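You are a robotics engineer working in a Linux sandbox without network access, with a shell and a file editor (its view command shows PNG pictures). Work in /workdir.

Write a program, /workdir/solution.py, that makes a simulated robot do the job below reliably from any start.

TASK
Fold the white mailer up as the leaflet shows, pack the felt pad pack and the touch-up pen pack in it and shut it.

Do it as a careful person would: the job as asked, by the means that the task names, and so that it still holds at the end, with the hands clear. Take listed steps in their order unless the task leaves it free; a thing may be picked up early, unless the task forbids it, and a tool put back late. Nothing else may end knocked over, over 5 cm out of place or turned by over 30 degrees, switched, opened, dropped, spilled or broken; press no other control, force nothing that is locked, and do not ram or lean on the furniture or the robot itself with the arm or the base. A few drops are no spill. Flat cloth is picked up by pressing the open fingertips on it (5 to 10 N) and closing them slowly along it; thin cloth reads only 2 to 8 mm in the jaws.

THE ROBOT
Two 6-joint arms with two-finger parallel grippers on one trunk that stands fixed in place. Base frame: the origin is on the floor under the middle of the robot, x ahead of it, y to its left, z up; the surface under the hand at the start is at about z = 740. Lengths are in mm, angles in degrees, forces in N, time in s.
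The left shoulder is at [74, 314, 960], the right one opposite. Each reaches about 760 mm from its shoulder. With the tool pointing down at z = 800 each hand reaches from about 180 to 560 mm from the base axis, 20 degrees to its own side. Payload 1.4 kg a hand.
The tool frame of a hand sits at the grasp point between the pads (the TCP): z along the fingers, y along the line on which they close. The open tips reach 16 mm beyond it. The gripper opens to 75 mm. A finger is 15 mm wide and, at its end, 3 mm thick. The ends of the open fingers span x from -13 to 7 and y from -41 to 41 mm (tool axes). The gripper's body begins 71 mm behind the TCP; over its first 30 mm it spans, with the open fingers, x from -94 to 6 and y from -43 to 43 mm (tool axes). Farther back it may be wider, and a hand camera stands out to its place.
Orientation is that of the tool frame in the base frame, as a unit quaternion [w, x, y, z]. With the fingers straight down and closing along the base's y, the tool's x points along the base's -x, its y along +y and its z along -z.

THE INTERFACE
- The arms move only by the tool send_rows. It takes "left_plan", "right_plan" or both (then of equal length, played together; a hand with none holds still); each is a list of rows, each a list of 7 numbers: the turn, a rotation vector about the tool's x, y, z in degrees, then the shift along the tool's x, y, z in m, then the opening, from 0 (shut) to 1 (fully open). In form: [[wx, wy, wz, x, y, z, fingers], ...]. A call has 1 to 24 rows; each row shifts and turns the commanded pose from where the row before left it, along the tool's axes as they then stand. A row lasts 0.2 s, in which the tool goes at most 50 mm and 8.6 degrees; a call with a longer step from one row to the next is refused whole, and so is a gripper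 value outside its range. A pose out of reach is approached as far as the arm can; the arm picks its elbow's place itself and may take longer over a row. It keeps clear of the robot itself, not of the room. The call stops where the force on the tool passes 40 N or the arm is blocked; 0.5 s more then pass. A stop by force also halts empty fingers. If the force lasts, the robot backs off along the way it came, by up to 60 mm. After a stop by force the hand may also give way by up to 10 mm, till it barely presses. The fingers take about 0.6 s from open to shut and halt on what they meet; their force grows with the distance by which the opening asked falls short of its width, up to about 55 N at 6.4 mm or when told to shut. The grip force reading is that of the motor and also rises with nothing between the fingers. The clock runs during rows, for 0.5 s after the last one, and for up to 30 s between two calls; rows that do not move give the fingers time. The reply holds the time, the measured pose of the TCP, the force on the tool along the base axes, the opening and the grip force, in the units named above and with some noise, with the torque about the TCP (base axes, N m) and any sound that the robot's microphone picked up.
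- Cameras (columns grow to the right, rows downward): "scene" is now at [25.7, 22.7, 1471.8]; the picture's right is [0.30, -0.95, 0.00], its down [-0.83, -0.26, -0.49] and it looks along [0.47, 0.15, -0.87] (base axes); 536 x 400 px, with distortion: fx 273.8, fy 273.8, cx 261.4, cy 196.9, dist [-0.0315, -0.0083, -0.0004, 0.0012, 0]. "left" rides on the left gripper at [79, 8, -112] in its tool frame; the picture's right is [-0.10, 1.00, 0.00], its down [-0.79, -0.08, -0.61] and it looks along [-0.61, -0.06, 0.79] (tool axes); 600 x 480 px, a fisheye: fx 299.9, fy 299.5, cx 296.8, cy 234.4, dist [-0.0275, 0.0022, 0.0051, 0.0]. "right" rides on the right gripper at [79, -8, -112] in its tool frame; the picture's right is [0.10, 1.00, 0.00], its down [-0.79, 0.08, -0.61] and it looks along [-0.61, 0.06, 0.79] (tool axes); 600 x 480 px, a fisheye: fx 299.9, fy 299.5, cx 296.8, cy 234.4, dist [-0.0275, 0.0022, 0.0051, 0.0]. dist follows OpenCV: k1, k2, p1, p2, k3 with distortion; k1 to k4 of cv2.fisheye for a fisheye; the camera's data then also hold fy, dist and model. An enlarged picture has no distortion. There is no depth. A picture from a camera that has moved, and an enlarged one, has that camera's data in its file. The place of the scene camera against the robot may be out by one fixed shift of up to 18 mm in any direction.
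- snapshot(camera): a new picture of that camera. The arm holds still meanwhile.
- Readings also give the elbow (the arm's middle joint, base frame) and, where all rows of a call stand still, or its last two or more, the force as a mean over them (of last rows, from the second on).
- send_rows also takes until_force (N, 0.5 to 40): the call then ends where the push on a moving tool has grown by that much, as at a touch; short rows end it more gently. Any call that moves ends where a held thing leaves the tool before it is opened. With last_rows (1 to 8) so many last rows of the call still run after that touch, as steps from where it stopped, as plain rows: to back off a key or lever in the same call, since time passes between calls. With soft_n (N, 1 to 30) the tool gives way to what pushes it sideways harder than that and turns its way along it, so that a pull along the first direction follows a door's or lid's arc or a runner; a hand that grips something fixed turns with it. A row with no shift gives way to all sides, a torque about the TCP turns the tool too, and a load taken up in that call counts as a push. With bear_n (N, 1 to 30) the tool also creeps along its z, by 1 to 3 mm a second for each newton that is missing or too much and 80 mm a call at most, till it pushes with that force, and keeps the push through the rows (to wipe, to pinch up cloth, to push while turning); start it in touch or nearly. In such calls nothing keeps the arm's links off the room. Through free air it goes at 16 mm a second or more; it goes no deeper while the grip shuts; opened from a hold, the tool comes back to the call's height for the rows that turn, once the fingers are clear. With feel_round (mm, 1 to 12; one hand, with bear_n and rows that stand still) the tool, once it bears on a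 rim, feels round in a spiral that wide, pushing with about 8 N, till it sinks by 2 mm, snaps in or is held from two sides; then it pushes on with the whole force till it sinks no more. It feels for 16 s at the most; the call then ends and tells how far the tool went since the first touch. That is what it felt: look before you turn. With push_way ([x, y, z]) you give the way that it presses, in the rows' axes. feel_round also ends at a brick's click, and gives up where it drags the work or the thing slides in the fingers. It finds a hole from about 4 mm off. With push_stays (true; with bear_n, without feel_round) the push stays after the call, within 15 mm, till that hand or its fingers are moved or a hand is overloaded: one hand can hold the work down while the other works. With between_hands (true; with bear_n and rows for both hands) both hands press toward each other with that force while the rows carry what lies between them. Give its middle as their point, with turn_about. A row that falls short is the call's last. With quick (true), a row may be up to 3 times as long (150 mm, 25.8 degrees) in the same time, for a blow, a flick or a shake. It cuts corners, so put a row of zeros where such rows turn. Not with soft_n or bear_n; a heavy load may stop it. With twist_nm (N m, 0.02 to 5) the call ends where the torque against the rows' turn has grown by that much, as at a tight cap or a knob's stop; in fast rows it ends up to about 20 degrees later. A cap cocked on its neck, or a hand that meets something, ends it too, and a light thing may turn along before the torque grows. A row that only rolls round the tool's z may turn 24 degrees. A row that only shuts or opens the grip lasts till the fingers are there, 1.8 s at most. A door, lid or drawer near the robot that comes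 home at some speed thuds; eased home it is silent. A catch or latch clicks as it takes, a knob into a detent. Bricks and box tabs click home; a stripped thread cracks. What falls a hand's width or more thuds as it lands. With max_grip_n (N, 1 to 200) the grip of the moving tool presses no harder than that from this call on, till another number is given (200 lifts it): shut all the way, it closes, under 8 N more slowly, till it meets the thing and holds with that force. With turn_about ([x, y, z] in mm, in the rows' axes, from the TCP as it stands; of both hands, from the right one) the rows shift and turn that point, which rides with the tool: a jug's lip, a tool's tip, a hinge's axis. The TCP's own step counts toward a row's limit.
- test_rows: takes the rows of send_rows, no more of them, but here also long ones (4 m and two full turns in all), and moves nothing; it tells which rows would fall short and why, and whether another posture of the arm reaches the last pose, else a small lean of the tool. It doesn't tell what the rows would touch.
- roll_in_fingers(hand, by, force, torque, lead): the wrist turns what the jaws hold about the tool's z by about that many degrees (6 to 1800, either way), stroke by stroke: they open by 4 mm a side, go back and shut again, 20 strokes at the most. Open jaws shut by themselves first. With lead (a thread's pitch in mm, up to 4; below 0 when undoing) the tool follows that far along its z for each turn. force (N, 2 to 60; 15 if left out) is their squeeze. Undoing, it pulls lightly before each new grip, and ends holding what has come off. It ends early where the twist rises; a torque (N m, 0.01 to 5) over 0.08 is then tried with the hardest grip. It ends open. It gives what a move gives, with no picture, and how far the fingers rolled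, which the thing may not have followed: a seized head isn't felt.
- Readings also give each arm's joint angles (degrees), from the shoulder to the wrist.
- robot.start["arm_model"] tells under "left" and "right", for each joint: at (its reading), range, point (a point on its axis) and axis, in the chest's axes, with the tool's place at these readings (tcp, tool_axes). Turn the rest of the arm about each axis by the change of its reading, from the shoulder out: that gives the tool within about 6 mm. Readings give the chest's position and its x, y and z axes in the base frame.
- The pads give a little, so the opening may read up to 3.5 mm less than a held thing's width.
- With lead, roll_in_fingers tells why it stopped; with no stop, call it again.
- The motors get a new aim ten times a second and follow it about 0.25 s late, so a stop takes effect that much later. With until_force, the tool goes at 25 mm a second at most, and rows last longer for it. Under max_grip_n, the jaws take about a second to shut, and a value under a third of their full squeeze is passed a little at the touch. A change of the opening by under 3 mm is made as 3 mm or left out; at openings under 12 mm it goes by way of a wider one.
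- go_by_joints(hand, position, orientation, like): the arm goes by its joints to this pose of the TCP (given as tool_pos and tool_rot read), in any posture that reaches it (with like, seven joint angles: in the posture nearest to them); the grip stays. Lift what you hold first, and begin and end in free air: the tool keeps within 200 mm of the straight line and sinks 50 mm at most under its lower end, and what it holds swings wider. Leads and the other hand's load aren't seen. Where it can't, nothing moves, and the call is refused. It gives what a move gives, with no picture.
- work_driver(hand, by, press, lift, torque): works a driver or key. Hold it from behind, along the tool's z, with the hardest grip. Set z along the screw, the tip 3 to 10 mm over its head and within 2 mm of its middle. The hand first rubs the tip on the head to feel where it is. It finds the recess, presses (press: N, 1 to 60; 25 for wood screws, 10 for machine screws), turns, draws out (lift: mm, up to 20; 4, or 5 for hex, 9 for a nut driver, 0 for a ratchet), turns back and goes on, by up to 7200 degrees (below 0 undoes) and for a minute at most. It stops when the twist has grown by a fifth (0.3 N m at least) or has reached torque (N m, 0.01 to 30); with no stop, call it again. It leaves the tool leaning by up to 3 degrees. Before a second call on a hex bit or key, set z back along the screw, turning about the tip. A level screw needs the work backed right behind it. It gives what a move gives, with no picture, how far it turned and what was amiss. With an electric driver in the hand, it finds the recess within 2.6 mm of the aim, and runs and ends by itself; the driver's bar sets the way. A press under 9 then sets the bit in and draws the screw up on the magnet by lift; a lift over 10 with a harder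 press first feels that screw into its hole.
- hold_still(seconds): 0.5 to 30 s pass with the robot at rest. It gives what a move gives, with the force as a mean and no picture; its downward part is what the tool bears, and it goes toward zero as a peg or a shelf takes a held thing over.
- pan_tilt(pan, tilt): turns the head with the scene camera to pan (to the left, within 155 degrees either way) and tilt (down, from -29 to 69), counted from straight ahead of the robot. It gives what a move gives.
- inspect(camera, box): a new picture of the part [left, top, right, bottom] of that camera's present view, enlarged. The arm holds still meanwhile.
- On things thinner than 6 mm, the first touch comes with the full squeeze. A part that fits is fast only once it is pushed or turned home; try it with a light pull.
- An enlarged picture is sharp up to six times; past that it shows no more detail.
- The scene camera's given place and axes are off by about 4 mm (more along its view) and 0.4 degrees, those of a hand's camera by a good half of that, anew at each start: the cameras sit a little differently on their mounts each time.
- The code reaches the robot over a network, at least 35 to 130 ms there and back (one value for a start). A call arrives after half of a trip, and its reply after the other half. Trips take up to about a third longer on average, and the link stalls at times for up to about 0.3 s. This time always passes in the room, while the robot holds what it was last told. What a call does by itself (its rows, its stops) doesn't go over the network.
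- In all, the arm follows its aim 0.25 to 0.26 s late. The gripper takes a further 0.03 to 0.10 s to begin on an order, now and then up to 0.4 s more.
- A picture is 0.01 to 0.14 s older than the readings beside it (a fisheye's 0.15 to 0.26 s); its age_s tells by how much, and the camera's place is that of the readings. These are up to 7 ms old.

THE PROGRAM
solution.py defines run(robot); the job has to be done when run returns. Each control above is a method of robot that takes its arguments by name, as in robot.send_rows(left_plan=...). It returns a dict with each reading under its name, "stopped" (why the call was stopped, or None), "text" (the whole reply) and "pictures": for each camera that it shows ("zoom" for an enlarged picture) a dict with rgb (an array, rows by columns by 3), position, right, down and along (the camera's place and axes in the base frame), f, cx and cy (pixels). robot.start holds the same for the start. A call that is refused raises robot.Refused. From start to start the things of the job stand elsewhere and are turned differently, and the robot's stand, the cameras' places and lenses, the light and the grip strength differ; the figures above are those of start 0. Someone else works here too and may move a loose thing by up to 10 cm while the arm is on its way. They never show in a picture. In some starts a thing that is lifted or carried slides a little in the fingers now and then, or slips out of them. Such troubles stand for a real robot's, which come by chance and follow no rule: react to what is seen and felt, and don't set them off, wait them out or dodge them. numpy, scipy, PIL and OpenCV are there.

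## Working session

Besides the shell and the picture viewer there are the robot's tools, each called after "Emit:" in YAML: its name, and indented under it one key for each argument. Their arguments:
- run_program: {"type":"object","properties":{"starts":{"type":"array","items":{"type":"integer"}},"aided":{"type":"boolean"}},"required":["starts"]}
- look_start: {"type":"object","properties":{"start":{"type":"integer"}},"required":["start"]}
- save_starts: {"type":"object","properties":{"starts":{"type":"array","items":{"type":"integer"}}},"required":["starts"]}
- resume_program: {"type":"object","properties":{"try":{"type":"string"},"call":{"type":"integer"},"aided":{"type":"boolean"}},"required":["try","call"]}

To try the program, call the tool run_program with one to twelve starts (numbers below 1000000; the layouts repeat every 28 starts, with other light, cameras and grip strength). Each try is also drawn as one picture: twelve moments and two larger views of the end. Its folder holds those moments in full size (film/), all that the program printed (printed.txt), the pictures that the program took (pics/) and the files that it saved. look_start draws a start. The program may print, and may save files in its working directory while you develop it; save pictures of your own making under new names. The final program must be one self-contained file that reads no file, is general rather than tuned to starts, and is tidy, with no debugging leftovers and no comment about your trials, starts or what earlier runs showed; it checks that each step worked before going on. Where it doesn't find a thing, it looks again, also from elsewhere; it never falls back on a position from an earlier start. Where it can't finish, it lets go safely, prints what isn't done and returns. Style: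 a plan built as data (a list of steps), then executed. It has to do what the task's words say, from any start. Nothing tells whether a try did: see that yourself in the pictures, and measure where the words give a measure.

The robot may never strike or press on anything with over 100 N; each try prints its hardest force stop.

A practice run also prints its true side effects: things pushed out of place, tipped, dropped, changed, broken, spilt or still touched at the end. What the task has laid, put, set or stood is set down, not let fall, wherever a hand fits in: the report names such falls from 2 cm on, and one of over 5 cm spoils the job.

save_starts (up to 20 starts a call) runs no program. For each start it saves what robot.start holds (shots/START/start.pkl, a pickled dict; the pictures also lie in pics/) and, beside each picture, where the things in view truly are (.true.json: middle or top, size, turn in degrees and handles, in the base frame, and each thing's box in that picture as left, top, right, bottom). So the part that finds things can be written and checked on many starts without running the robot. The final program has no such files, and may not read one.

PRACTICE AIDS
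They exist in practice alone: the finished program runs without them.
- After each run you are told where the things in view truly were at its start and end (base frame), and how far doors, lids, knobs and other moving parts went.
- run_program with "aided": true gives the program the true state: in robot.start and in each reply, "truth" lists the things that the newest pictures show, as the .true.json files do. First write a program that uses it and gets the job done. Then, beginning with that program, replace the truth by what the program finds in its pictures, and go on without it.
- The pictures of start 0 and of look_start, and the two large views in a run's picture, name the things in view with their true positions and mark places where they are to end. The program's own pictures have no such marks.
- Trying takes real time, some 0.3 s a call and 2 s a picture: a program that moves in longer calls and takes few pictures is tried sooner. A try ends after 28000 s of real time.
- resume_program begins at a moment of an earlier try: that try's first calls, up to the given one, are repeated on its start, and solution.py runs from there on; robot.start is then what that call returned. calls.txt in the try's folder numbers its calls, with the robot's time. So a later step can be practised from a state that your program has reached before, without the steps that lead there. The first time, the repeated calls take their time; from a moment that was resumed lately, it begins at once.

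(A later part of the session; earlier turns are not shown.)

```bash
cd /workdir/dev; cat geo.py arm.py
```

```text
import itertools
import numpy as np
import cv2
from scipy.ndimage import map_coordinates
from scipy.optimize import least_squares
from scipy.spatial.transform import Rotation

HANDS = ('left', 'right')
DOWN = np.diag([-1., 1., -1.])


# ---------------------------------------------------------------- geometry
def rot(axis, deg):
    axis = np.asarray(axis, float)
    return turn(axis / np.linalg.norm(axis) * deg)


def turn(vec):
    """Rotation matrix of a rotation vector in degrees."""
    return cv2.Rodrigues(np.radians(np.asarray(vec, float)))[0]


def turn_of(R):
    return np.degrees(Rotation.from_matrix(R).as_rotvec())


def pose(p=(0, 0, 0), R=None):
    T = np.eye(4)
    T[:3, 3] = p
    if R is not None:
        T[:3, :3] = R
    return T


def inv(T):
    return pose(-T[:3, :3].T @ T[:3, 3], T[:3, :3].T)


def at(T, P):
    return np.asarray(P, float) @ T[:3, :3].T + T[:3, 3]


def hinge(point, axis, deg):
    R = rot(axis, deg)
    return pose(point - R @ point, R)


def unit(v):
    v = np.asarray(v, float)
    return v / (np.linalg.norm(v, axis=-1, keepdims=True) + 1e-12)


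def wrap(deg):
    return (deg + 180) % 360 - 180


def gap(A, B):
    """Shift (mm) and turn (degrees), in base axes, that lead from pose A to pose B."""
    return B[:3, 3] - A[:3, 3], turn_of(B[:3, :3] @ A[:3, :3].T)


def blend(A, B, t):
    d, w = gap(A, B)
    return pose(A[:3, 3] + d * t, turn(w * t) @ A[:3, :3])


def nudge(T, v):
    """Pose T shifted by v[:3] and turned about its own origin by v[3:], in base axes."""
    return pose(T[:3, 3] + v[:3], turn(v[3:]) @ T[:3, :3])


def tool(azimuth, dip, roll=0):
    """Fingers pointing along an azimuth, dipped below level; at roll 0 the camera is underneath."""
    return rot([0, 0, 1], azimuth) @ rot([0, 1, 0], dip - 90) @ DOWN @ rot([0, 0, 1], roll)


# ---------------------------------------------------------------- the mailer
# Its frame lies in the middle of the floor panel: x toward the lid, y to the left, z up.
CARD = 3.0


def mailer_panels():
    """name: (parent, point on the crease, crease axis, outline of the flat panel)"""
    def both(half):
        return half + [(x, -y) for x, y in half[::-1]]
    ear = [(54.5, 89.5), (54.5, 133), (58, 136.6), (91.5, 136.6), (106, 111.5), (107.2, 89.5)]
    wing = [(112, 81), (113.3, 90), (116.5, 98), (122.8, 107), (135, 118), (153.5, 130.3), (184.5, 130.3),
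            (202, 81)]
    inner = [(48.7, 158), (46, 212.9), (9.5, 212.9), (8, 215.7)]
    panels = {
        'floor': (None, (0, 0), (0, 1), both([(-51.5, 93), (51.5, 93)])),
        'front': ('floor', (-51.5, 0), (0, 1), both([(-98.4, 0), (-99.9, 5.5), (-103.9, 9.5), (-109.4, 11),
                                                     (-109.4, 90.1), (-51.5, 90.1)])[:-1]),
        'back': ('floor', (51.5, 0), (0, -1), both([(51.5, 90.1), (109.5, 90.1)])),
        'lid': ('back', (109.5, 0), (0, -1), both([(109.5, 82.4), (208.4, 82.4)])),
        'tuck': ('lid', (208.4, 0), (0, -1), both([(208.4, 77.1), (238, 77.1), (246, 75.5), (253.5, 71),
                                                   (258.2, 63.5), (259.8, 55)])),
    }
    for side, s in (('left ', 1), ('right ', -1)):
        for name, parent, y, outline in (
                ('front ear', 'front', 89.5, [(-x, y) for x, y in ear]),
                ('back ear', 'back', 89.5, ear),
                ('wing', 'lid', 81, wing),
                ('outer', 'floor', 93, [(-53, 93), (-53, 151), (53, 151), (53, 93)]),
                ('top', side + 'outer', 151, [(-49, 151), (-48.7, 158), (48.7, 158), (49, 151)]),
                ('inner', side + 'top', 158, inner + [(-x, y) for x, y in inner[::-1]])):
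            panels[side + name] = (parent, (0, s * y), (s, 0), [(u, s * v) for u, v in outline])
    out = {}
    for name, (parent, point, axis, outline) in panels.items():
        outline = np.array(outline, float)
        if cv2.contourArea(outline.astype('f4'), True) < 0:
            outline = outline[::-1]
        out[name] = (parent, np.array([*point, 0.]), np.array([*axis, 0.]), outline)
    return out


PANELS = mailer_panels()
CREASES = [name for name in PANELS if name != 'floor']


def panel_poses(T, folds):
    """Pose of each panel's flat coordinates, for the floor's pose T and the folds in degrees."""
    poses = {'floor': T}
    for name in CREASES:
        parent, point, axis, _ = PANELS[name]
        poses[name] = poses[parent] @ hinge(point, axis, folds.get(name, 0))
    return poses


def edge_samples(step=4.0):
    """Points along the cut edges: (panel, place in the flat blank, outward normal)."""
    samples = []
    loops = [(name, p[3]) for name, p in PANELS.items()]
    loops += [('floor', np.array([(-10.8, y - 2.2), (-10.8, y + 2.2), (10.8, y + 2.2), (10.8, y - 2.2)]))
              for y in (-86.2, 86.2)]
    for k, (name, loop) in enumerate(loops):
        for a, b in zip(loop, np.roll(loop, -1, 0)):
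            length = np.linalg.norm(b - a)
            if length < 4:
                continue
            normal = np.array([b[1] - a[1], a[0] - b[0]]) / length
            n = max(1, round(length / step))
            for t in (np.arange(n) + .5) / n:
                p = a + (b - a) * t
                joined = k < len(PANELS) and any(
                    cv2.pointPolygonTest(other[3].astype('f4'), tuple(p + normal * .7), False) >= 0
                    for other in PANELS.values())
                if not joined:
                    samples.append((list(PANELS).index(name), (*p, 0), (*normal, 0)))
    return [np.array(column) for column in zip(*samples)]


EDGE_PANEL, EDGE_POINT, EDGE_NORMAL = edge_samples()


# ---------------------------------------------------------------- cameras
def camera_pose(pic):
    return pose(pic['position'], Rotation.from_matrix(np.c_[pic['right'], pic['down'], pic['along']]).as_matrix())


def project(pic, C, P):
    """Pixels of base points P in a picture whose camera stands at pose C."""
    x, y, z = np.moveaxis(at(inv(C), P), -1, 0)
    if pic.get('model') == 'fisheye':
        r = np.hypot(x, y) + 1e-9
        t = np.arctan2(r, z)
        k = pic['dist']
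        g = t * (1 + k[0] * t ** 2 + k[1] * t ** 4 + k[2] * t ** 6 + k[3] * t ** 8) / r
        x, y = x * g, y * g
    else:
        z = np.maximum(z, 1)
        x, y = x / z, y / z
        if 'dist' in pic:
            k1, k2, p1, p2, k3 = pic['dist']
            r2 = np.minimum(x * x + y * y, 2.5)
            g = 1 + k1 * r2 + k2 * r2 ** 2 + k3 * r2 ** 3
            x, y = x * g + 2 * p1 * x * y + p2 * (r2 + 2 * x * x), y * g + p1 * (r2 + 2 * y * y) + 2 * p2 * x * y
    return np.stack([x * pic['f'] + pic['cx'], y * pic.get('fy', pic['f']) + pic['cy']], -1)


def rays(pic, C, uv):
    """Unit directions, in base axes, of the pixels uv."""
    uv = np.asarray(uv, float).reshape(-1, 1, 2)
    K = np.array([[pic['f'], 0, pic['cx']], [0, pic.get('fy', pic['f']), pic['cy']], [0, 0, 1]])
    undo = cv2.fisheye.undistortPoints if pic.get('model') == 'fisheye' else cv2.undistortPoints
    xy = undo(uv, K, np.array(pic.get('dist', [0.] * 5), float))[:, 0]
    return unit(np.c_[xy, np.ones(len(xy))]) @ C[:3, :3].T


def on_level(pic, C, uv, z):
    d = rays(pic, C, uv)
    return C[:3, 3] + d * ((z - C[2, 3]) / d[:, 2:])


def sample(image, uv):
    return map_coordinates(image, [uv[..., 1], uv[..., 0]], order=1, mode='nearest')


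# ---------------------------------------------------------------- the arms
JOINTS = [0, 1, 3, 4, 5, 6]
TIP = 16.0
OPENING = 75.0


class Trouble(Exception):
    """A step did not work."""


class Arm:
    """One arm: its joints, what was last commanded, and how its true pose differs from its readings."""
    # Joint offsets, sag per N m, and the shift of the arm's foot: expected values and spreads.
    USUAL = np.array([0, 0, 0, 0, 0, 0, .08, .5, 1, 0, 0, 0])
    SPREAD = np.array([1.5, 2.5, 3, 4, 3, 3, .1, .3, .7, 9, 9, 7])
    STIFFNESS = np.array([4, 6, 3.7, .3, .28, .15])  # N m per degree

    def __init__(self, name, start):
        model = start['arm_model'][name]
        self.name, self.side = name, 1 if name == 'left' else -1
        self.chest = pose(start['chest position'])
        self.zero, self.range, self.points, self.axes = (
            np.array(model[key], float)[JOINTS] for key in ('at', 'range', 'point', 'axis'))
        self.axes = unit(self.axes)
        self.home = pose(model['tcp'], Rotation.from_matrix(np.array(model['tool_axes']).T).as_matrix())
        self.errors = self.USUAL.copy()
        self.sightings = []
        self.read(start)
        self.local_q, self.local = self.q, np.zeros(6)
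        self.mount = inv(self.reading) @ camera_pose(start['pictures'][name])
        self.grip = self.width
        self.let_be()

    def let_be(self):
        self.command, self.command_q, self.goal_q, self.push = self.reading, self.q, self.q, np.zeros(3)

    def read(self, reply):
        w, *xyz = reply[self.name + '_tool_rot']
        self.reading = pose(reply[self.name + '_tool_pos'], Rotation.from_quat([*xyz, w]).as_matrix())
        self.q = np.array(reply[self.name + '_joint angles'], float)[JOINTS]
        self.width = reply[self.name + '_gripper_width']
        self.force = np.array(reply[self.name + '_force'])

    def chain(self, q):
        """Tool pose, and each joint's axis and point, at the joint angles q."""
        T, axes, points = self.chest, [], []
        for angle, point, axis in zip(q - self.zero, self.points, self.axes):
            axes.append(T[:3, :3] @ axis)
            points.append(at(T, point))
            T = T @ hinge(point, axis, angle)
        return T @ self.home, np.array(axes), np.array(points)

    def true_chain(self, q, errors=None):
        near = np.exp(-np.sum(((q - self.local_q) / [25, 25, 40, 40, 40, 70]) ** 2)) if errors is None else 0
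        errors = self.errors if errors is None else errors
        T, axes, points = self.chain(q)
        centres = np.r_[(points[1:4] + points[2:5]) / 2, points[5:], [at(T, [-44, 0, -85])]]
        weights = np.array([11.8, 8.8, 4.4, 3.9, 6.9])
        q = q + errors[:6]
        for j in (1, 2, 3):
            lever = weights[j - 1:] @ (centres[j - 1:] - points[j]) / 1000
            q[j] += errors[5 + j] * (lever[0] * axes[j, 1] - lever[1] * axes[j, 0])
        T, axes, points = self.chain(q)
        return nudge(pose(errors[9:]) @ T, self.local * near), axes, points + errors[9:]

    def truly(self, q, reading, errors=None):
        return self.true_chain(q, errors)[0] @ inv(self.chain(q)[0]) @ reading

    @property
    def now(self):
        return self.truly(self.q, self.reading)

    @property
    def goal(self):
        return self.true_chain(self.goal_q)[0]

    def give(self, q, push):
        """How far the soft joints must be commanded beyond q for the fingertips to exert this force."""
        T, axes, points = self.chain(q)
        return np.cross(axes, at(T, [0, 0, TIP]) - points) @ push / 1000 / self.STIFFNESS

    def solve(self, T, q, chain=None):
        """Joint readings near q that put the tool truly at T, and how far (mm) they miss it."""
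        q = q.copy()
        for _ in range(25):
            here, axes, points = (chain or self.true_chain)(q)
            d, w = gap(here, T)
            miss = np.r_[d, w * 2]
            if np.linalg.norm(miss) < .03:
                break
            J = np.r_[np.radians(np.cross(axes, here[:3, 3] - points)).T, axes.T * 2]
            step = np.linalg.solve(J.T @ J + .02 * np.eye(6), J.T @ miss)
            q = np.clip(q + step * min(1, 20 / np.abs(step).max()), self.range[:, 0] + 1, self.range[:, 1] - 1)
        return q, np.linalg.norm(miss)

    def learn(self, camera, weight=1.0):
        """Take in where the hand's camera truly stood at the present readings."""
        self.sightings.append((self.q, self.reading, camera @ inv(self.mount), weight))

        def misfit(x):
            rows = [(x - self.USUAL) / self.SPREAD]
            for q, reading, seen, w in self.sightings:
                d, t = gap(self.truly(q, reading, x), seen)
                rows.append(np.r_[d / .9, t / .3] * w)
            return np.concatenate(rows)
        self.errors = least_squares(misfit, self.errors, x_scale=self.SPREAD, loss='soft_l1', f_scale=2,
                                    max_nfev=6).x
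        self.local_q = self.q
        self.local = .8 * np.concatenate(gap(self.truly(self.q, self.reading, self.errors), self.sightings[-1][2]))


class Rig:
    """Both arms, moved along waypoints given as true poses."""

    def __init__(self, robot):
        self.robot = robot
        self.arms = {name: Arm(name, robot.start) for name in HANDS}
        self.left, self.right = self.arms['left'], self.arms['right']
        self.reply = robot.start

    def call(self, control, **arguments):
        self.reply = getattr(self.robot, control)(**arguments)
        if 'left_tool_pos' in self.reply:
            for arm in self.arms.values():
                arm.read(self.reply)
        return self.reply

    def note(self, *_):
        pass

    def move(self, paths, speed=20.0, spin=6.0, rest=0, **options):
        """paths: for each moving arm a list of waypoints. A waypoint is a pose, an opening in mm, a force in N
        (as a list) that the fingertips are to exert, a tuple of these, or None."""
        track = {arm: [(arm.goal, arm.grip, arm.push)] for arm in paths}
        for k in range(max(map(len, paths.values()))):
            ends, n = {}, 1
            for arm, path in paths.items():
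                T, grip, push = before = track[arm][-1]
                item = path[k] if k < len(path) else None
                for part in item if isinstance(item, tuple) else (item,):
                    if isinstance(part, np.ndarray):
                        T = part
                    elif isinstance(part, list):
                        push = np.array(part, float)
                    elif isinstance(part, (int, float)):
                        grip = part
                ends[arm] = T, grip, push
                d, w = gap(before[0], T)
                n = max(n, np.linalg.norm(d) / speed, np.linalg.norm(w) / spin, abs(grip - before[1]) / 25,
                        np.linalg.norm(push - before[2]) / 5)
            n = int(np.ceil(n - 1e-3))
            self.note(paths, k, n)
            for arm in paths:
                (A, a, f), (B, b, g) = track[arm][-1], ends[arm]
                track[arm] += [(blend(A, B, t), a + (b - a) * t, f + (g - f) * t) for t in np.arange(1, n + 1) / n]
        plans = {}
        for arm, steps in track.items():
            q, plans[arm] = arm.goal_q, []
            for T, grip, push in steps[1:] + steps[-1:] * rest:
                q, miss = arm.solve(T, q)
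                if miss > 4:
                    raise Trouble(f'the {arm.name} arm does not reach {T[:3, 3].round()} (joints {q.round()})')
                plans[arm].append((q, grip, push))
        return self.play(plans, **options)

    def play(self, plans, **options):
        """Send lists of (joint readings, opening, force), one row each. Tells why it stopped, if it did."""
        for first in range(0, max(map(len, plans.values())), 24):
            rows = {}
            for arm, plan in plans.items():
                rows[arm.name + '_plan'] = []
                for arm.goal_q, arm.grip, arm.push in plan[first:first + 24]:
                    arm.command_q = arm.goal_q + arm.give(arm.goal_q, arm.push)
                    T = arm.chain(arm.command_q)[0]
                    step, arm.command = inv(arm.command) @ T, T
                    row = [*turn_of(step[:3, :3]), *step[:3, 3] / 1000, np.clip(arm.grip / OPENING, 0, 1)]
                    rows[arm.name + '_plan'].append([float(v) for v in row])
            reply = self.call('send_rows', **rows, **options)
            stopped = reply['stopped'] or next((reply[key] for key in reply if 'out of reach' in key), None)
            if stopped:
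                print('stopped:', stopped)
                for arm in plans:
                    arm.let_be()
                return stopped
        return None
```

```bash
cd /workdir/dev; cat ops.py aided.py mk.py dry.py scan.py
```

```text
# ---------------------------------------------------------------- the work
X, Y, Z = np.eye(3)
MIRROR = np.diag([1., -1, 1, 1])
END = (0, 0, TIP)


def swung(panel, deg, point):
    """Where a point of the flat blank gets to when this panel's crease is folded."""
    return at(hinge(*PANELS[panel][1:3], deg), point)


def along(t, keys, *values):
    return [np.interp(t, keys, v) for v in values]


class Job:
    """Poses and forces are written for the left hand, in the mailer's frame; the right hand mirrors them."""

    def __init__(self, robot):
        self.rig = Rig(robot)
        self.left, self.right = self.rig.left, self.rig.right
        self.box, self.folds = None, dict.fromkeys(CREASES, 0.)

    def other(self, arm):
        return self.left if arm is self.right else self.right

    def way(self, arm, point, R, spot=END, push=(0, 0, 0), grip=None, **expect):
        """The waypoint at which this spot of the hand lies at this point."""
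        M = MIRROR if arm.side < 0 else np.eye(4)
        T = self.box @ M @ pose(point - R @ spot, R) @ M
        return T, grip, list((self.box @ M)[:3, :3] @ push), {k.replace('_', ' ').replace('my', arm.name): v for k, v in expect.items()}

    def go(self, arm, *waypoints, **options):
        stopped = self.rig.move({arm: list(waypoints)}, **options)
        if stopped:
            raise Trouble(stopped)

    def press(self, arm, x, y, R, force, z=0.):
        """Hold the card down with the shut fingers."""
        spot = lowest(R, 0)
        self.go(arm, self.way(arm, [x, y, z + 35], R, spot, grip=0))
        self.go(arm, self.way(arm, [x, y, z + 1.5], R, spot), self.way(arm, [x, y, z + 1.5], R, spot, (0, 0, -force)), speed=8, rest=1)

    def unpress(self, arm, by=(0, 0, 40)):
        self.go(arm, [0, 0, 0], pose(self.box[:3, :3] @ (np.array(by) * [1, arm.side, 1])) @ arm.goal, speed=12)

    def stand_by(self, arm, **options):
        self.go(arm, self.way(arm, [-60, 230, 130], tool(-60, 55)), **{'speed': 35, 'spin': 8, **options})

    def crack_back(self):
        L, R = self.left, self.right
        lean = rot(Y, -4) @ tool(-90, 65)
        spot = lowest(lean, OPENING)
        self.go(L, self.way(L, [-120, 45, 70], lean, spot, grip=OPENING), self.way(L, [-119, 45, 9], lean, spot), rest=2)
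        self.sight(L)
        self.press(R, 95, -15, tool(-65, 48), 24)
        self.go(L, self.way(L, [-116, 45, -1.4], lean, spot), [0, 0, -2], speed=4, rest=1)
        self.go(L, self.way(L, [-110, 45, -1.4], lean, spot, (7, 0, -2)), speed=2, rest=2)

        def edge(a, force):
            tilt = hinge(np.array([51.5, 0, 0]), Y, a)
            return self.way(L, at(tilt, [-110, 45, -1.4]), lean, spot, tilt[:3, :3] @ [force, 0, min(1, a / 10)], tilt=a)
        self.go(L, *[edge(a, 7) for a in (2, 5, 10, 16, 22, 28, 34, 40, 45)], speed=6, rest=2)
        self.log('V')
        self.go(L, *[edge(a, 6) for a in (40, 34, 28, 22)], speed=7)
        self.go(L, [0, 0, 0], self.way(L, [-122, 45, 58], lean, spot, tilt=15), speed=6, rest=1)
        self.log('off', True)

    def front_way(self, a, r=46, force=0., **expect):
        lean, dip = along(a, [20, 60, 110, 165], [66, 55, 30, 15], [50, 50, 58, 62])
        return self.way(self.left, swung('front', a, [-51.5 - r, 40, -1.5]), rot(Y, -lean) @ tool(-90, dip),
                        (2, -17.5, TIP), rot(Y, a) @ [0, 0, force], 35, **expect)

    def start_front(self):
        L, R = self.left, self.right
        self.go(L, self.front_way(25, 95), self.front_way(12, 80), self.front_way(19, 42), speed=12)
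        self.log('under')
        self.unpress(R, (0, 0, 45))
        hold = tool(-75, 48)
        self.go(R, self.way(R, [15, 45, 45], hold, lowest(hold, 0)))
        self.go(R, self.way(R, [20, 45, 10], hold, lowest(hold, 0)), self.way(R, [20, 45, 1.5], hold, lowest(hold, 0), tilt=0, back=15, front=20),
                [0, 0, -18], speed=5, rest=1)
        self.log('down')
        self.go(L, *[self.front_way(a, force=3, front=a) for a in range(25, 76, 10)], speed=7, rest=2)
        self.log('front')
        self.go(L, *[self.front_way(a, front=max(a, 37)) for a in range(65, 24, -10)], self.front_way(25, 90), speed=8)
        self.log('off', True)

    def back_way(self, a, out=0., force=0., **expect):
        az, dip = along(a, [10, 90, 165], [-65, -80, -75], [22, 22, 30])
        return self.way(self.left, swung('back', a, [169, 108 + out, -9]), tool(az, dip, 90), END, rot(Y, -a) @ [0, 0, force], 0, **expect)

    def fold_back(self):
        L, R = self.left, self.right
        self.go(L, self.way(L, [-100, 170, 90], tool(-60, 35, 0)), self.way(L, [100, 190, 70], tool(-65, 25, 90), grip=0), self.back_way(11, 55), self.back_way(11))
        self.unpress(R)
        self.press(R, -28, 80, tool(-85, 33, 90), 14)
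        self.log('under')
        for first, last in ((20, 90), (100, 130)):
            self.go(L, *[self.back_way(a, force=1, back=a) for a in range(first, last + 1, 10)], speed=12, rest=1)
            self.log('back', True)
        self.unpress(R, (-5, 90, 12))
        self.go(L, *[self.back_way(a, force=1, back=a) for a in (140, 150, 158, 164)], speed=10, rest=3)
        self.log('back', True)
        self.go(L, *[self.back_way(a, back=max(a, 90)) for a in range(150, 69, -10)], self.back_way(70, 70), speed=12, rest=2)
        self.stand_by(R)
        self.look()

    def fold_front(self):
        L, R = self.left, self.right
        self.go(L, self.way(L, [0, 200, 110], tool(-70, 35, 60)), self.way(L, [-130, 130, 80], tool(-50, 30, 0)), self.front_way(30, 95), self.front_way(25))
        self.press(R, 25, 45, tool(-62, 52), 14)
        self.go(L, *[self.front_way(a, force=1.5, front=a) for a in range(35, 166, 10)], speed=7, rest=3)
        self.log('front', True)
        self.go(L, *[self.front_way(a, front=max(a, 90)) for a in range(155, 64, -10)], self.front_way(60, 80), speed=8)
        self.stand_by(L)
        self.look()


def lowest(R, opening):
    """The corner of the fingertips that is lowest in this orientation."""
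    corners = np.array([[x, y, TIP] for x in (-6, 6) for y in (-opening / 2, opening / 2)])
    height = corners @ R[2]
    return corners[height < height.min() + .01].mean(0)


PLAN = [('crack_back',), ('start_front',), ('fold_back',), ('fold_front',)]


def _log(self,tag,pic=False):
    if pic: zoom(self.rig,at(self.box,[10,0,45]),80)
    o=' '.join(f"{a.name[0]}{at(inv(self.box)@a.now,END).round()}F{a.force.round()}" for a in self.rig.arms.values() if at(a.now,END)[2]<920)
    print(f"  {self.rig.calls} {tag}: {fine(self.rig.reply)} | {o}")
def _look(self):
    for P,h in(([10,70,45],55),([10,-70,45],55),([10,0,45],80)):
        zoom(self.rig,at(self.box,P),h)
        self.folds.update({k:t['now'] for k,t in truth(self.rig.reply).items() if 'now' in t})
    self.box=true_box(self.rig.reply,self.box)
    print('  look',self.box[:2,3],' '.join(f"{''.join(w[0] for w in k.split()) if ' ' in k else k}={v:.0f}" for k,v in self.folds.items() if abs(v)>1.5))
def _sight(self,a):
    settle(self.rig); sight(self.rig,a,self.box,quiet=True)
Job.log,Job.look,Job.sight=_log,_look,_sight
_call=Rig.call
def _counted(self,c,**k):
    self.calls+=1; return _call(self,c,**k)
Rig.call=_counted; Rig.calls=0
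def dump(job):
    return {'arms':{n:a.__dict__ for n,a in job.rig.arms.items()},'job':{k:v for k,v in job.__dict__.items() if k not in('rig','left','right')},
            'scene':{k:v for k,v in job.rig.scene.items() if k!='rgb'},'calls':job.rig.calls}
def restore(robot,st):
    job=Job.__new__(Job); rig=job.rig=Rig.__new__(Rig); rig.robot=robot; rig.reply=robot.start; rig.arms={}
    for n,d in st['arms'].items(): rig.arms[n]=Arm.__new__(Arm); rig.arms[n].__dict__.update(d)
    job.left=rig.left=rig.arms['left']; job.right=rig.right=rig.arms['right']; job.__dict__.update(st['job']); rig.scene=st['scene']; rig.calls=st['calls']
    return job
def run(robot):
    if STATE:
        job=restore(robot,pickle.loads(zlib.decompress(base64.b64decode(STATE))))
    else:
        job=Job(robot); job.box=true_box(robot.start); calibrate(job.rig,job.box)
        job.rig.move({a:[job.way(a,[-60,230,130],tool(-60,55))] for a in job.rig.arms.values()},speed=35,spin=8)
    for k,(name,*args) in list(enumerate(PLAN))[FIRST:LAST]:
        pickle.dump(dump(job),open(f'state{k}.pkl','wb')); print(f'== {k} {name} {args} call {job.rig.calls}')
        try: getattr(job,name)(*[job.rig.arms.get(a,a) for a in args])
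        except Trouble as e: print('TROUBLE',e); job.log('end',True); return
    pickle.dump(dump(job),open(f'state{k+1}.pkl','wb')); print('== end call',job.rig.calls)
"""mk.py [run number] [first step] [last step]: build the aided practice program"""
import sys,glob,base64,zlib,pickle
a=sys.argv[1:]; run=a[0] if a else '-'; first=int(a[1]) if len(a)>1 else 0; last=int(a[2]) if len(a)>2 else 99
st=''
if run!='-':
    f=glob.glob(f'/workdir/runs/{int(run):03d}_*/state{first}.pkl')[0]; raw=open(f,'rb').read(); st=base64.b64encode(zlib.compress(raw)).decode(); print(f.split('/')[-2],'call',pickle.loads(raw)['calls'])
s=''.join(open(f'/workdir/dev/{n}.py').read() for n in('geo','arm','flat','dbg','ops','aided'))+f'STATE={st!r}; FIRST={first}; LAST={last}\n'
open('/workdir/solution.py','w').write(s); compile(s,'s','exec')
"""dry.py first last [x y yaw] [p:rows]: clearances along the plan, offline"""
import sys,pickle,inspect,numpy as np,cv2,body
src=''.join(open(f'/workdir/dev/{n}.py').read() for n in('geo','arm','flat','dbg'))
exec(src); exec(compile(open('/workdir/dev/ops.py').read(),'ops','exec'))
a=[v for v in sys.argv[1:] if ':' not in v]; first,last=int(a[0]),int(a[1]); cx,cy,yaw=map(float,a[2:5]) if len(a)>2 else(450,0,0)
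want=[int(k) for v in sys.argv[1:] if v[:2]=='p:' for k in v[2:].split(',')]; LIM=([float(v[2:]) for v in sys.argv[1:] if v[:2]=='l:']+[6])[0]
class Robot: start=pickle.load(open('/workdir/shots/6/start.pkl','rb'))
job=Job(Robot); job.box=pose([cx,cy,741.4],rot(Z,yaw)); state={'tilt':0.}; queue=[]; row=0; step=-1; ims=[]
ROOM=[('chest',body.Hull(body.cube((-70,125),(-230,230),(860,915))),np.eye(4)),('plate',body.Hull(body.cube((-70,125),(-420,420),(880,905))),np.eye(4)),
      ('leaflet',body.Hull(np.array([(x,y,z) for y in(0,-420) for x,z in((0,0),(134,265),(193,0))],float)),pose([cx+90,cy-195,740]))]
def note(self,paths,k,n):
    new={}
    for p in paths.values():
        if k<len(p) and isinstance(p[k],tuple): new.update(next((v for v in p[k] if isinstance(v,dict)),{}))
    old=dict(state); state.update(new)
    queue.extend({key:old.get(key,0)+(v-old.get(key,0))*t for key,v in state.items()} for t in np.arange(1,n+1)/n)
def play(self,plans,**kw):
    global row
    near={}; n=max(map(len,plans.values())); r0=row; margin=(99,'')
    for i in range(n):
        for a,p in plans.items(): a.goal_q,a.grip,a.push=p[i]; a.q=a.goal_q; a.reading=a.chain(a.q)[0]; a.width=a.grip
        st=dict(queue[min(i,len(queue)-1)]); row+=1
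        if not first<=step<=last: continue
        B=job.box
        if st['tilt']: B=B@hinge(np.array([51.5,0,0]),Y,st['tilt']); st['back']=max(st['tilt'],st.get('back',0))
        ps={a:body.parts(a,a.goal_q,a.grip) for a in self.arms.values()}; d=body.vs_parts(*ps.values(),15); d={k:v-8 for k,v in d.items()}
        d={('L'+k[0],'R'+k[1]+'(-8)'):v for k,v in d.items()}
        for a in ps:
            if a not in plans and not any(queue[0].get(k)!=queue[-1].get(k) for k in queue[-1]): continue
            e={**body.vs_box(ps[a],B,st,LIM),**body.vs_table(ps[a]),**body.vs_parts([p for p in ps[a] if p[0]!='upper'],ROOM,20)}
            d.update({(a.name[0].upper()+m,t):v for (m,t),v in e.items() if m[:3]!='tip' or v<-2.5})
            m=np.minimum(a.q-a.range[:,0],a.range[:,1]-a.q); margin=min(margin,(m.min(),f'{a.name[0]}J{m.argmin()+1}'))
        for k,v in d.items():
            if v<LIM and v<near.get(k,(99,))[0]: near[k]=(v,row)
        if row in want:
            it=body.scene(B,st,*ps.values()); ims.append(np.hstack([body.draw(it,az,el,job.box[:3,3]+[0,0,70],1.0,(500,380)) for az,el in((180,12),(180,90),(110,15))])); cv2.putText(ims[-1],str(row),(3,15),0,.5,0)
    queue.clear()
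    best={}
    for (m,t),(v,r) in sorted(near.items(),key=lambda t:t[1]): best.setdefault((m[0],t.rstrip('+-')),f'{m}/{t}:{v:.0f}@{r}')
    if near or margin[0]<8: print(f'   line {[f.lineno for f in inspect.stack() if f.filename=="ops"][-1]} rows {r0+1}-{row}:',' '.join(list(best.values())[:5]),f'{margin[1]} margin {margin[0]:.0f}' if margin[0]<8 else '')
Rig.note,Rig.play=note,play; Rig.call=lambda *a,**k:{}
Job.log=Job.sight=lambda *a,**k:None
Job.look=lambda s:s.folds.update({k:v for k,v in state.items() if k!='tilt'})
job.rig.move({a:[pose([250,a.side*420,950],DOWN),job.way(a,[-60,230,130],tool(-60,55))] for a in job.rig.arms.values()})
try:
    for step,(name,*args) in list(enumerate(PLAN))[:last+1]:
        if step>=first: print(step,name,args,'row',row)
        getattr(job,name)(*[job.rig.arms.get(a,a) for a in args])
except Trouble as e: print('TROUBLE',e,[f.lineno for f in inspect.trace() if f.filename=='ops'])
print('rows',row)
if ims: cv2.imwrite('/tmp/m.png',np.vstack(ims))
import sys,pickle,numpy as np,cv2,body
exec(''.join(open(f'/workdir/dev/{n}.py').read() for n in('geo','arm','flat','dbg','ops')))
class Robot: start=pickle.load(open('/workdir/shots/6/start.pkl','rb'))
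job=Job(Robot); L,R=job.left,job.right
ROOM=[('chest',body.Hull(body.cube((-70,125),(-420,420),(870,915))),np.eye(4))]
POSES=[(430,0),(460,0),(430,70),(460,70)]
def ik(a,T):
    q0=np.array([0,45,100,0,60,0.])*[a.side,1,1,1,a.side,a.side]
    q=a.solve(job.way(a,[-60,230,130],tool(-60,55))[0],np.array([10,40,100,0,80,20.])*[a.side,1,1,1,1,a.side])[0]
    H=a.true_chain(q)[0]
    for t in(.25,.5,.75,1): q,miss=a.solve(blend(H,T,t),q)
    return q,miss
def test(point,Rt,spot=END,grip=0,folds={},arm=None,poses=POSES,other=None,tilt=0):
    a=arm or L; jm=99; d={}
    for c in poses:
        job.box=pose([*c,741.4]); q,miss=ik(a,job.way(a,np.array(point,float),Rt,np.array(spot,float))[0])
        m=np.minimum(q-a.range[:,0],a.range[:,1]-q); 
        if miss>1: return -1,'J%d'%(m.argmin()+1),{}
        if m.min()<jm: jm,j=m.min(),m.argmin()+1
        ps=body.parts(a,q,grip)
        e={**body.vs_parts([p for p in ps if p[0]!='upper'],ROOM,30)}
        if c==poses[0]:
            e.update({k:v for k,v in {**body.vs_box(ps,job.box@hinge(np.array([51.5,0,0]),Y,tilt),folds),**body.vs_table(ps)}.items() if k[0][:3]!='tip' or v<-2.5})
            if other:
                b=job.other(a); qb,_=ik(b,job.way(b,np.array(other[0],float),other[1])[0]); e.update(body.vs_parts(ps,body.parts(b,qb,0),25))
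        for k,v in e.items(): d[k]=min(v,d.get(k,99))
    return jm,'J%d'%j,d
def line(tag,r): print(tag,f'{r[1]}:{r[0]:.0f}',body.worst(r[2],3))
```

```bash
cd /workdir/dev; cat body.py dbg.py flat.py mont.py util.py; ls ../runs | tail -5; ls ../shots/6 ../shots/6/pics
```

```text
"""Offline design tool: convex parts of the arms, clearances, drawing."""
import numpy as np, cv2
from scipy.spatial import ConvexHull
from geo import *
def cube(x,y,z): return np.array(list(itertools.product(x,y,z)),float)
def cyl(a,b,r,n=10):
    a,b=np.array(a,float),np.array(b,float); d=unit(b-a); u=unit(np.cross(d,[.3,.5,.8])); v=np.cross(d,u)
    ring=np.array([u*np.cos(t)+v*np.sin(t) for t in np.arange(n)*2*np.pi/n])*r/np.cos(np.pi/n)**.5
    return np.r_[a+ring,b+ring]
class Hull:
    def __init__(s,V):
        h=ConvexHull(V); s.V=V; eq=np.unique(h.equations.round(4),axis=0); s.N,s.d=eq[:,:3],eq[:,3]
        s.faces=[]
        for n,d in zip(s.N,s.d):
            P=V[np.abs(V@n+d)<.05]
            if len(P)<3: continue
            c=P.mean(0); u=unit(P[0]-c); v=np.cross(n,u); s.faces.append((P[np.argsort(np.arctan2((P-c)@v,(P-c)@u))],n))
        pts=[V]
        for P,n in s.faces:
            for a,b in zip(P,np.roll(P,-1,0)):
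                k=int(np.linalg.norm(a-b)/6)+1; pts.append(a+(b-a)*np.arange(k)[:,None]/k)
        s.P=np.unique(np.concatenate(pts).round(1),axis=0); s.c=V.mean(0); s.r=np.linalg.norm(V-s.c,axis=1).max()
    def sd(s,P): return (P@s.N.T+s.d).max(1)
def finger(sg):
    m=np.array([1,sg,1])
    a=np.array([[6,0,16],[-6,0,16],[6,3,16],[-6,3,16],[6,0,-20],[-30,0,-20],[6,10,-20],[-12,15,-20],[-30,5,-20]],float)
    b=np.array([[6,0,-20],[-30,0,-20],[6,10,-20],[-12,15,-20],[-30,5,-20],[6,0,-56],[6,22,-56],[-30,26,-56],[-86,0,-52],[-86,12,-56]],float)
    return Hull(a*m),Hull(b*m),Hull(cube((-90,6),(0,26),(-54,-71))*m)
FING={s:finger(s) for s in(1,-1)}
BODY=Hull(cube((-94,6),(-43,43),(-71,-90))); MOT=Hull(cyl((-44,0,-90),(-44,0,-195),29)); LUG=Hull(cube((-90,-70),(-14,14),(-88,-112)))
CAM={s:Hull(np.r_[(cube((-12,12),(-12,12),(-22,2))@rot([0,1,0],-38).T)+[79,8*s,-112]]) for s in(1,-1)}
STALK={s:Hull(cyl((-15,0,-122),(85,8*s,-122),6,4)) for s in(1,-1)}
M5=Hull(cyl((0,0,30),(0,0,97),30)); BR=Hull(cube((-30,70),(-32,32),(22,45))); J4=Hull(cube((40,100),(-34,34),(-30,40)))
_c={}
def bar(L,r):
    k=(round(L),r)
    if k not in _c: _c[k]=Hull(cyl((0,0,0),(0,0,k[0]),r,8))
    return _c[k]
def frame(p,z,x=(.3,.5,.8)):
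    z=unit(z); y=unit(np.cross(z,x)); return pose(p,np.c_[np.cross(y,z),y,z])
def parts(arm,q,w,chain=None):
    T,ax,pt=(chain or arm.true_chain)(q); s=arm.side; out=[]
    for sg in(1,-1):
        F=T@pose([0,sg*w/2,0])
        out+=[(n+'+-'[sg<0],h,F) for n,h in zip(('tip','finger','carriage'),FING[sg])]
    out+=[('body',BODY,T),('motor',MOT,T),('lug',LUG,T),('cam',CAM[s],T),('stalk',STALK[s],T)]
    W=at(T,[-44,0,-166]); F=frame(W,pt[4]-W,pt[3]-W)
    out+=[('m5',M5,F),('bracket',BR,F),('j4',J4,F)]
    d=pt[3]-pt[2]; d-=ax[2]*(d@ax[2]); up=unit(np.cross(ax[2],d)); up*=np.sign(up@(pt[2]-pt[1])); e=pt[3]-d+up*60
    for n,a,b,r in(('fore',pt[3],e,36),('upper',pt[2],pt[1],45)): out.append((n,bar(np.linalg.norm(b-a),r),frame(a,b-a)))
    return out
def slab(name):
    o=PANELS[name][3]; o=o.astype('f4')
    lo,hi=o.min(0),o.max(0); G=np.array([(x,y) for x in np.arange(lo[0]+1,hi[0],5) for y in np.arange(lo[1]+1,hi[1],5) if cv2.pointPolygonTest(o,(float(x),float(y)),False)>0]).reshape(-1,2)
    E=np.concatenate([a+(b-a)*np.arange(int(np.linalg.norm(a-b)/2)+1)[:,None]/(int(np.linalg.norm(a-b)/2)+1) for a,b in zip(o,np.roll(o,-1,0))])
    P=np.r_[G,E]; return np.c_[P,np.zeros(len(P))],Hull(np.r_[np.c_[o,np.full(len(o),1.5)],np.c_[o,np.full(len(o),-1.5)]].astype(float))
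SLAB={n:slab(n) for n in PANELS}
def vs_box(ps,B,folds,lim=25):
    out={}
    for n,T in panel_poses(B,folds).items():
        P,H=SLAB[n]; c=at(T,H.c)
        for m,h,F in ps:
            if np.linalg.norm(c-at(F,h.c))>H.r+h.r+lim: continue
            X=inv(F)@T; d=min(h.sd(at(X,P)).min()-1.5,H.sd(at(inv(X),h.P)).min())
            if d<lim: out[m,n]=d
    return out
def vs_parts(pa,pb,lim=40):
    out={}
    for m,h,F in pa:
        for n,g,G in pb:
            if np.linalg.norm(at(G,g.c)-at(F,h.c))>g.r+h.r+lim: continue
            X=inv(F)@G; d=min(h.sd(at(X,g.P)).min(),g.sd(at(inv(X),h.P)).min())
            if d<lim: out[m,n]=d
    return out
def vs_table(ps,lim=25):
    return {(m,'table'):d for m,h,F in ps for d in[at(F,h.V)[:,2].min()-740] if d<lim}
def worst(d,k=4): return ' '.join(f'{a}/{b}:{v:.0f}' for (a,b),v in sorted(d.items(),key=lambda t:t[1])[:k])
def draw(items,eye_az,eye_el,centre,scale=1.2,size=(520,420)):
    """items: (hull, pose, colour); z-buffered orthographic view"""
    d=-np.array([np.cos(np.radians(eye_el))*np.cos(np.radians(eye_az)),np.cos(np.radians(eye_el))*np.sin(np.radians(eye_az)),np.sin(np.radians(eye_el))])
    r=unit(np.cross(d,[0,0,1])) if abs(eye_el)<89 else np.array([0,-1.,0]); dn=np.cross(d,r); M=np.array([r,dn,d])
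    im=np.full((size[1],size[0],3),(150,185,215),'u1'); Z=np.full(im.shape[:2],1e9); X,Y=np.meshgrid(np.arange(size[0]),np.arange(size[1]))
    for h,T,col in items:
        for P,n in h.faces:
            n=M@T[:3,:3]@n
            if n[2]>-.02: continue
            Q=(at(T,P)-centre)@M.T*scale+[size[0]/2,size[1]/2,0]
            x0,y0=np.maximum(Q[:,:2].min(0).astype(int)-1,0); x1,y1=np.minimum(Q[:,:2].max(0).astype(int)+2,size)
            if x1<=x0 or y1<=y0: continue
            m=np.zeros((y1-y0,x1-x0),'u1'); U=(Q[:,:2]-[x0,y0]).round().astype('i4'); cv2.fillPoly(m,[U],1); cv2.polylines(m,[U],True,2)
            z=np.clip(Q[0,2]-(n[0]*(X[y0:y1,x0:x1]-Q[0,0])+n[1]*(Y[y0:y1,x0:x1]-Q[0,1]))/n[2],Q[:,2].min(),Q[:,2].max())
            ok=(m>0)&(z<Z[y0:y1,x0:x1]); Z[y0:y1,x0:x1][ok]=z[ok]
            c=np.array(col)*(.55+.45*abs(n@unit([.3,.6,.75]))); sub=im[y0:y1,x0:x1]; sub[ok]=c; sub[ok&(m==2)]=c*.6
    return im
def scene(B,folds,*arms):
    it=[(SLAB[n][1],T,(255,255,255)) for n,T in panel_poses(B,folds).items()]
    for ps,col in zip(arms,((230,140,90),(90,110,230))): it+=[(h,F,col) for m,h,F in ps if m!='upper']
    return it


import pickle, time, base64, zlib
np.set_printoptions(precision=1, suppress=True, linewidth=170)
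NAMES={'front wall':'front','back wall':'back','lid':'lid','tuck flap':'tuck',**{s+a:s+b for s in('left ','right ') for a,b in(('front ear','front ear'),('back ear','back ear'),('lid wing','wing'),('outer wall','outer'),('wall top','top'),('inner wall','inner'))}}
def truth(r):
    return {NAMES.get(k,k):t for t in r.get('truth',[]) for k in[t['name'].replace('white mailer ','')]}
def true_box(r,old=None):
    th=truth(r)
    if 'white mailer' not in th: return old
    m=th['white mailer']; nm={'front':(-51.5,0),'back':(51.5,0),'left outer':(0,93),'right outer':(0,-93)}
    A=[(v,th[k]['pivot'][:2]) for k,v in nm.items() if k in th]+[((0,0),m['centre'][:2])]
    x=least_squares(lambda x:np.r_[np.ravel([at(pose([x[0],x[1],0],rot([0,0,1],x[2])),[*a,0])[:2]-b for a,b in A]),x[2]-m['yaw']-90],[*m['centre'][:2],m['yaw']+90]).x
    return pose([*x[:2],741.4],rot([0,0,1],x[2]))
def zoom(rig,P,half):
    cam=rig.scene; u,v=project(cam,camera_pose(cam),np.array(P,float))
    return rig.call('inspect',camera='scene',box=[int(max(0,u-half)),int(max(0,v-half*.74)),int(min(536,u+half)),int(min(400,v+half*.74))])['pictures']['zoom']
def fine(r):
    th=truth(r); m=th.get('white mailer',{})
    return ' '.join(f"{''.join(w[0] for w in k.split()) if ' ' in k else k}={t['now']:.0f}" for k,t in sorted(th.items()) if 'now' in t and abs(t['now'])>1.5)+(f" @{m['centre'][0]:.0f},{m['centre'][1]:.0f},{m['centre'][2]:.0f} y{m['yaw']+90:.0f} t{m['tilt']}" if m else '')
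def settle(rig):
    for _ in range(4):
        if all(np.abs(a.goal_q-a.q).max()<1.5 for a in rig.arms.values()): return
        before=[a.q for a in rig.arms.values()]; rig.call('hold_still',seconds=.6)
        if all(np.abs(a.q-b).max()<.15 for a,b in zip(rig.arms.values(),before)): return
def sight(rig,a,B,first=False,wide=False,quiet=False):
    pic=rig.call('snapshot',camera=a.name)['pictures'][a.name]
    if first: a.mount=fit_mount([pic],a.mount)
    N=a.now; C,_,n,fr=fit_flat(pic,lambda x:(nudge(N,x)@a.mount,B),np.array([8,8,8,4,4,4.]),*([] if wide or first else [(8,4,3,3)]))
    if fr>.75 and n>60: a.learn(C)
    if not quiet: print('cal',a.name[0],n,round(fr,2),*gap(N,C@inv(a.mount)))
def calibrate(rig,B):
    L,R=rig.left,rig.right
    rig.move({a:[pose([250,a.side*420,950],DOWN)] for a in(L,R)},speed=45,spin=8)
    rig.call('pan_tilt',pan=0,tilt=60); rig.scene=rig.call('snapshot',camera='scene')['pictures']['scene']
    c=B[:3,3]
    for k,(dx,dy,dz,az,dip,roll) in enumerate([(-70,130,130,50,80,0),(-20,110,90,85,55,0),(-30,100,80,80,50,70),(-70,110,80,20,55,0),(-50,110,80,50,55,-60)]):
        rig.move({a:[pose(c+[dx,a.side*dy,dz],tool(-a.side*az,dip,-a.side*roll))] for a in(L,R)},speed=40,spin=8,rest=2); settle(rig)
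        for a in(L,R): sight(rig,a,B,k==0,k<2,quiet=True)
def handzoom(rig,a,P,half=30):
    pic=rig.scene_hands[a.name]; u,v=project(pic,a.mount,np.array(P,float))
    return rig.call('inspect',camera=a.name,box=[int(u-half),int(v-half*.8),int(u+half),int(v+half*.8)])['pictures']['zoom']


def fit_flat(pic, place, spread, reaches=(40, 25, 14, 8, 4, 3, 3)):
    """Fit the flat blank's outline. place(x) gives the camera's and the blank's pose."""
    blue = cv2.GaussianBlur(pic['rgb'][:, :, 2].astype('f4'), (0, 0), .7)
    dark = cv2.dilate(cv2.erode((pic['rgb'].max(2) < 85).astype('u1'), np.ones((7, 7))), np.ones((15, 15)))
    dark = dark.astype('f4')
    P, x = EDGE_POINT + [0, 0, CARD / 2], np.zeros(len(spread))
    for reach in reaches:
        C, T = place(x)
        uv = project(pic, C, at(T, P))
        n = unit(project(pic, C, at(T, P + np.cross([0, 0, 1], EDGE_NORMAL))) - uv)[:, ::-1] * [1, -1]
        n *= np.sign(((project(pic, C, at(T, P + EDGE_NORMAL)) - uv) * n).sum(1))[:, None]
        s = np.arange(-reach - 1, reach + 1.1, .5)
        profile = sample(blue, uv[:, None] + n[:, None] * s[:, None])
        drop, s = (profile[:, :-4] - profile[:, 4:]) * (profile[:, :-4] > 110), s[2:-2]
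        k = np.clip(np.argmax(drop * np.exp(-.5 * (s / reach) ** 2), 1), 1, len(s) - 2)
        a, b, c = (drop[np.arange(len(k)), k + i] for i in (-1, 0, 1))
        found = uv + n * (s[k] + .5 * np.clip(.5 * (a - c) / (a - 2 * b + c - 1e-6), -1, 1))[:, None]
        ok = (b > 20) & (uv > 4).all(1) & (uv < np.array(blue.shape[::-1]) - 4).all(1)
        ok &= (sample(dark, found) < .1) & (sample(dark, uv) < .1)

        def misfit(x):
            C, T = place(x)
            return np.r_[((project(pic, C, at(T, P[ok])) - found[ok]) * n[ok]).sum(1), x / spread * .3]
        fit = least_squares(misfit, x, loss='cauchy', f_scale=max(.4, reach / 6), max_nfev=8)
        x = fit.x
    good = (np.abs(fit.fun[:ok.sum()]) < 1).sum()
    return *place(x), good, good / max(ok.sum(), 1)


def finger_tips(pic, mount):
    """Pixels of the two open fingertips in a hand camera's picture, or None where they do not stand out."""
    found = []
    s = np.arange(-16, 16.01, .25)
    X, Y = np.meshgrid(s, s)
    for uv in project(pic, mount, TIP_MARKS):
        patch = sample(pic['rgb'].max(2).astype('f4'), np.stack([X, Y], -1) + uv)
        low, high = np.percentile(patch, (6, 65))
        labels = cv2.connectedComponents((patch < (low + high) / 2).astype('u1'))[1]
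        finger = labels == np.bincount(labels[-1][labels[-1] > 0], minlength=2).argmax()
        end = finger & (Y < Y[finger].min() + 3)
        if high - low < 60 or not 12 < end.sum() / 16 < 22:
            return None
        found.append(uv + [X[end].mean(), Y[end].mean()])
    return np.array(found)


TIP_MARKS = np.array([[5.2, -39.4, 14.3], [5.2, 39.4, 14.3]])


def fit_mount(pics, mount):
    """The hand camera's pose in the tool frame, from where it sees the fingertips."""
    tips = [t for t in (finger_tips(pic, mount) for pic in pics) if t is not None]
    if not tips:
        return mount
    tips, spread = np.median(tips, 0), np.array([2, 2, 2, .25, .25, .25])
    fit = least_squares(lambda x: np.r_[(project(pics[0], nudge(mount, x), TIP_MARKS) - tips).ravel() / .3,
                                        x / spread], np.zeros(6))
    return nudge(mount, fit.x)
import sys,glob
from PIL import Image, ImageDraw
def mont(files,cols=3,out='/tmp/m.png',scale=1.0):
    ims=[Image.open(f).convert('RGB') for f in files]
    w=int(max(i.width for i in ims)*scale); h=int(max(i.height for i in ims)*scale)
    W=Image.new('RGB',(w*min(cols,len(ims)),h*((len(ims)+cols-1)//cols)))
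    for k,(im,f) in enumerate(zip(ims,files)):
        im=im.resize((int(im.width*scale),int(im.height*scale)),Image.LANCZOS)
        ImageDraw.Draw(im).text((3,3),f.split('/')[-1],fill=(255,0,0)); W.paste(im,((k%cols)*w,(k//cols)*h))
    W.save(out)
if __name__=='__main__':
    mont(sys.argv[3:],int(sys.argv[1]),scale=float(sys.argv[2]))
import numpy as np, cv2, json
def load(f):
    c=json.load(open(f[:-4]+'.json')); c={k:(np.array(v) if isinstance(v,list) else v) for k,v in c.items()}
    c['rgb']=cv2.imread(f)[:,:,::-1].copy(); return c
def proj(c,P):
    P=np.asarray(P,float)-c['position']; z=P@c['along']; x=P@c['right']/z; y=P@c['down']/z
    if c.get('model')=='fisheye':
        X=P@c['right'];Y=P@c['down'];r=np.hypot(X,Y)+1e-9; t=np.arctan2(r,z); k=c['dist']
        td=t*(1+k[0]*t**2+k[1]*t**4+k[2]*t**6+k[3]*t**8); x=X/r*td; y=Y/r*td
    elif c.get('model')=='radial':
        k1,k2,p1,p2,k3=c['dist']; r2=x*x+y*y; g=1+k1*r2+k2*r2**2+k3*r2**3
        x,y=x*g+2*p1*x*y+p2*(r2+2*x*x),y*g+p1*(r2+2*y*y)+2*p2*x*y
    return np.stack([x*c['f']+c['cx'],y*c.get('fy',c['f'])+c['cy']],-1)
def rect(c,o,ex,ey,xr,yr,s):
    X,Y=np.meshgrid(np.arange(xr[0]*s,xr[1]*s)/s,np.arange(yr[1]*s,yr[0]*s,-1)/s)
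    uv=proj(c,np.array(o)+X[...,None]*ex+Y[...,None]*ey).astype(np.float32)
    return cv2.remap(c['rgb'],uv[...,0],uv[...,1],cv2.INTER_CUBIC)
def grid(im,xr,yr,s,step=10):
    im=im.copy(); ov=im.copy()
    for x in range(int(np.ceil(xr[0]/step))*step,xr[1],step):
        u=int((x-xr[0])*s); cv2.line(ov,(u,0),(u,im.shape[0]),(255,0,0) if x%50==0 else (0,120,255),1)
        if x%(2*step)==0: cv2.putText(im,str(x),(u+1,10),0,.35,(255,255,0),1);cv2.putText(ov,str(x),(u+1,10),0,.35,(255,255,0),1)
    for y in range(int(np.ceil(yr[0]/step))*step,yr[1],step):
        v=int((yr[1]-y)*s); cv2.line(ov,(0,v),(im.shape[1],v),(255,0,0) if y%50==0 else (0,120,255),1)
        if y%(2*step)==0: cv2.putText(im,str(y),(0,v-1),0,.35,(255,255,0),1);cv2.putText(ov,str(y),(0,v-1),0,.35,(255,255,0),1)
    return cv2.addWeighted(im,.65,ov,.35,0)
def save(im,f='/tmp/m.png'): cv2.imwrite(f,im[:,:,::-1])
027_start6
028_start6
029_start6
030_start6
031_start6
../shots/6:
pics
start.pkl

../shots/6/pics:
000_left.json
000_left.png
000_left.true.json
000_right.json
000_right.png
000_right.true.json
000_scene.json
000_scene.png
000_scene.true.json
```

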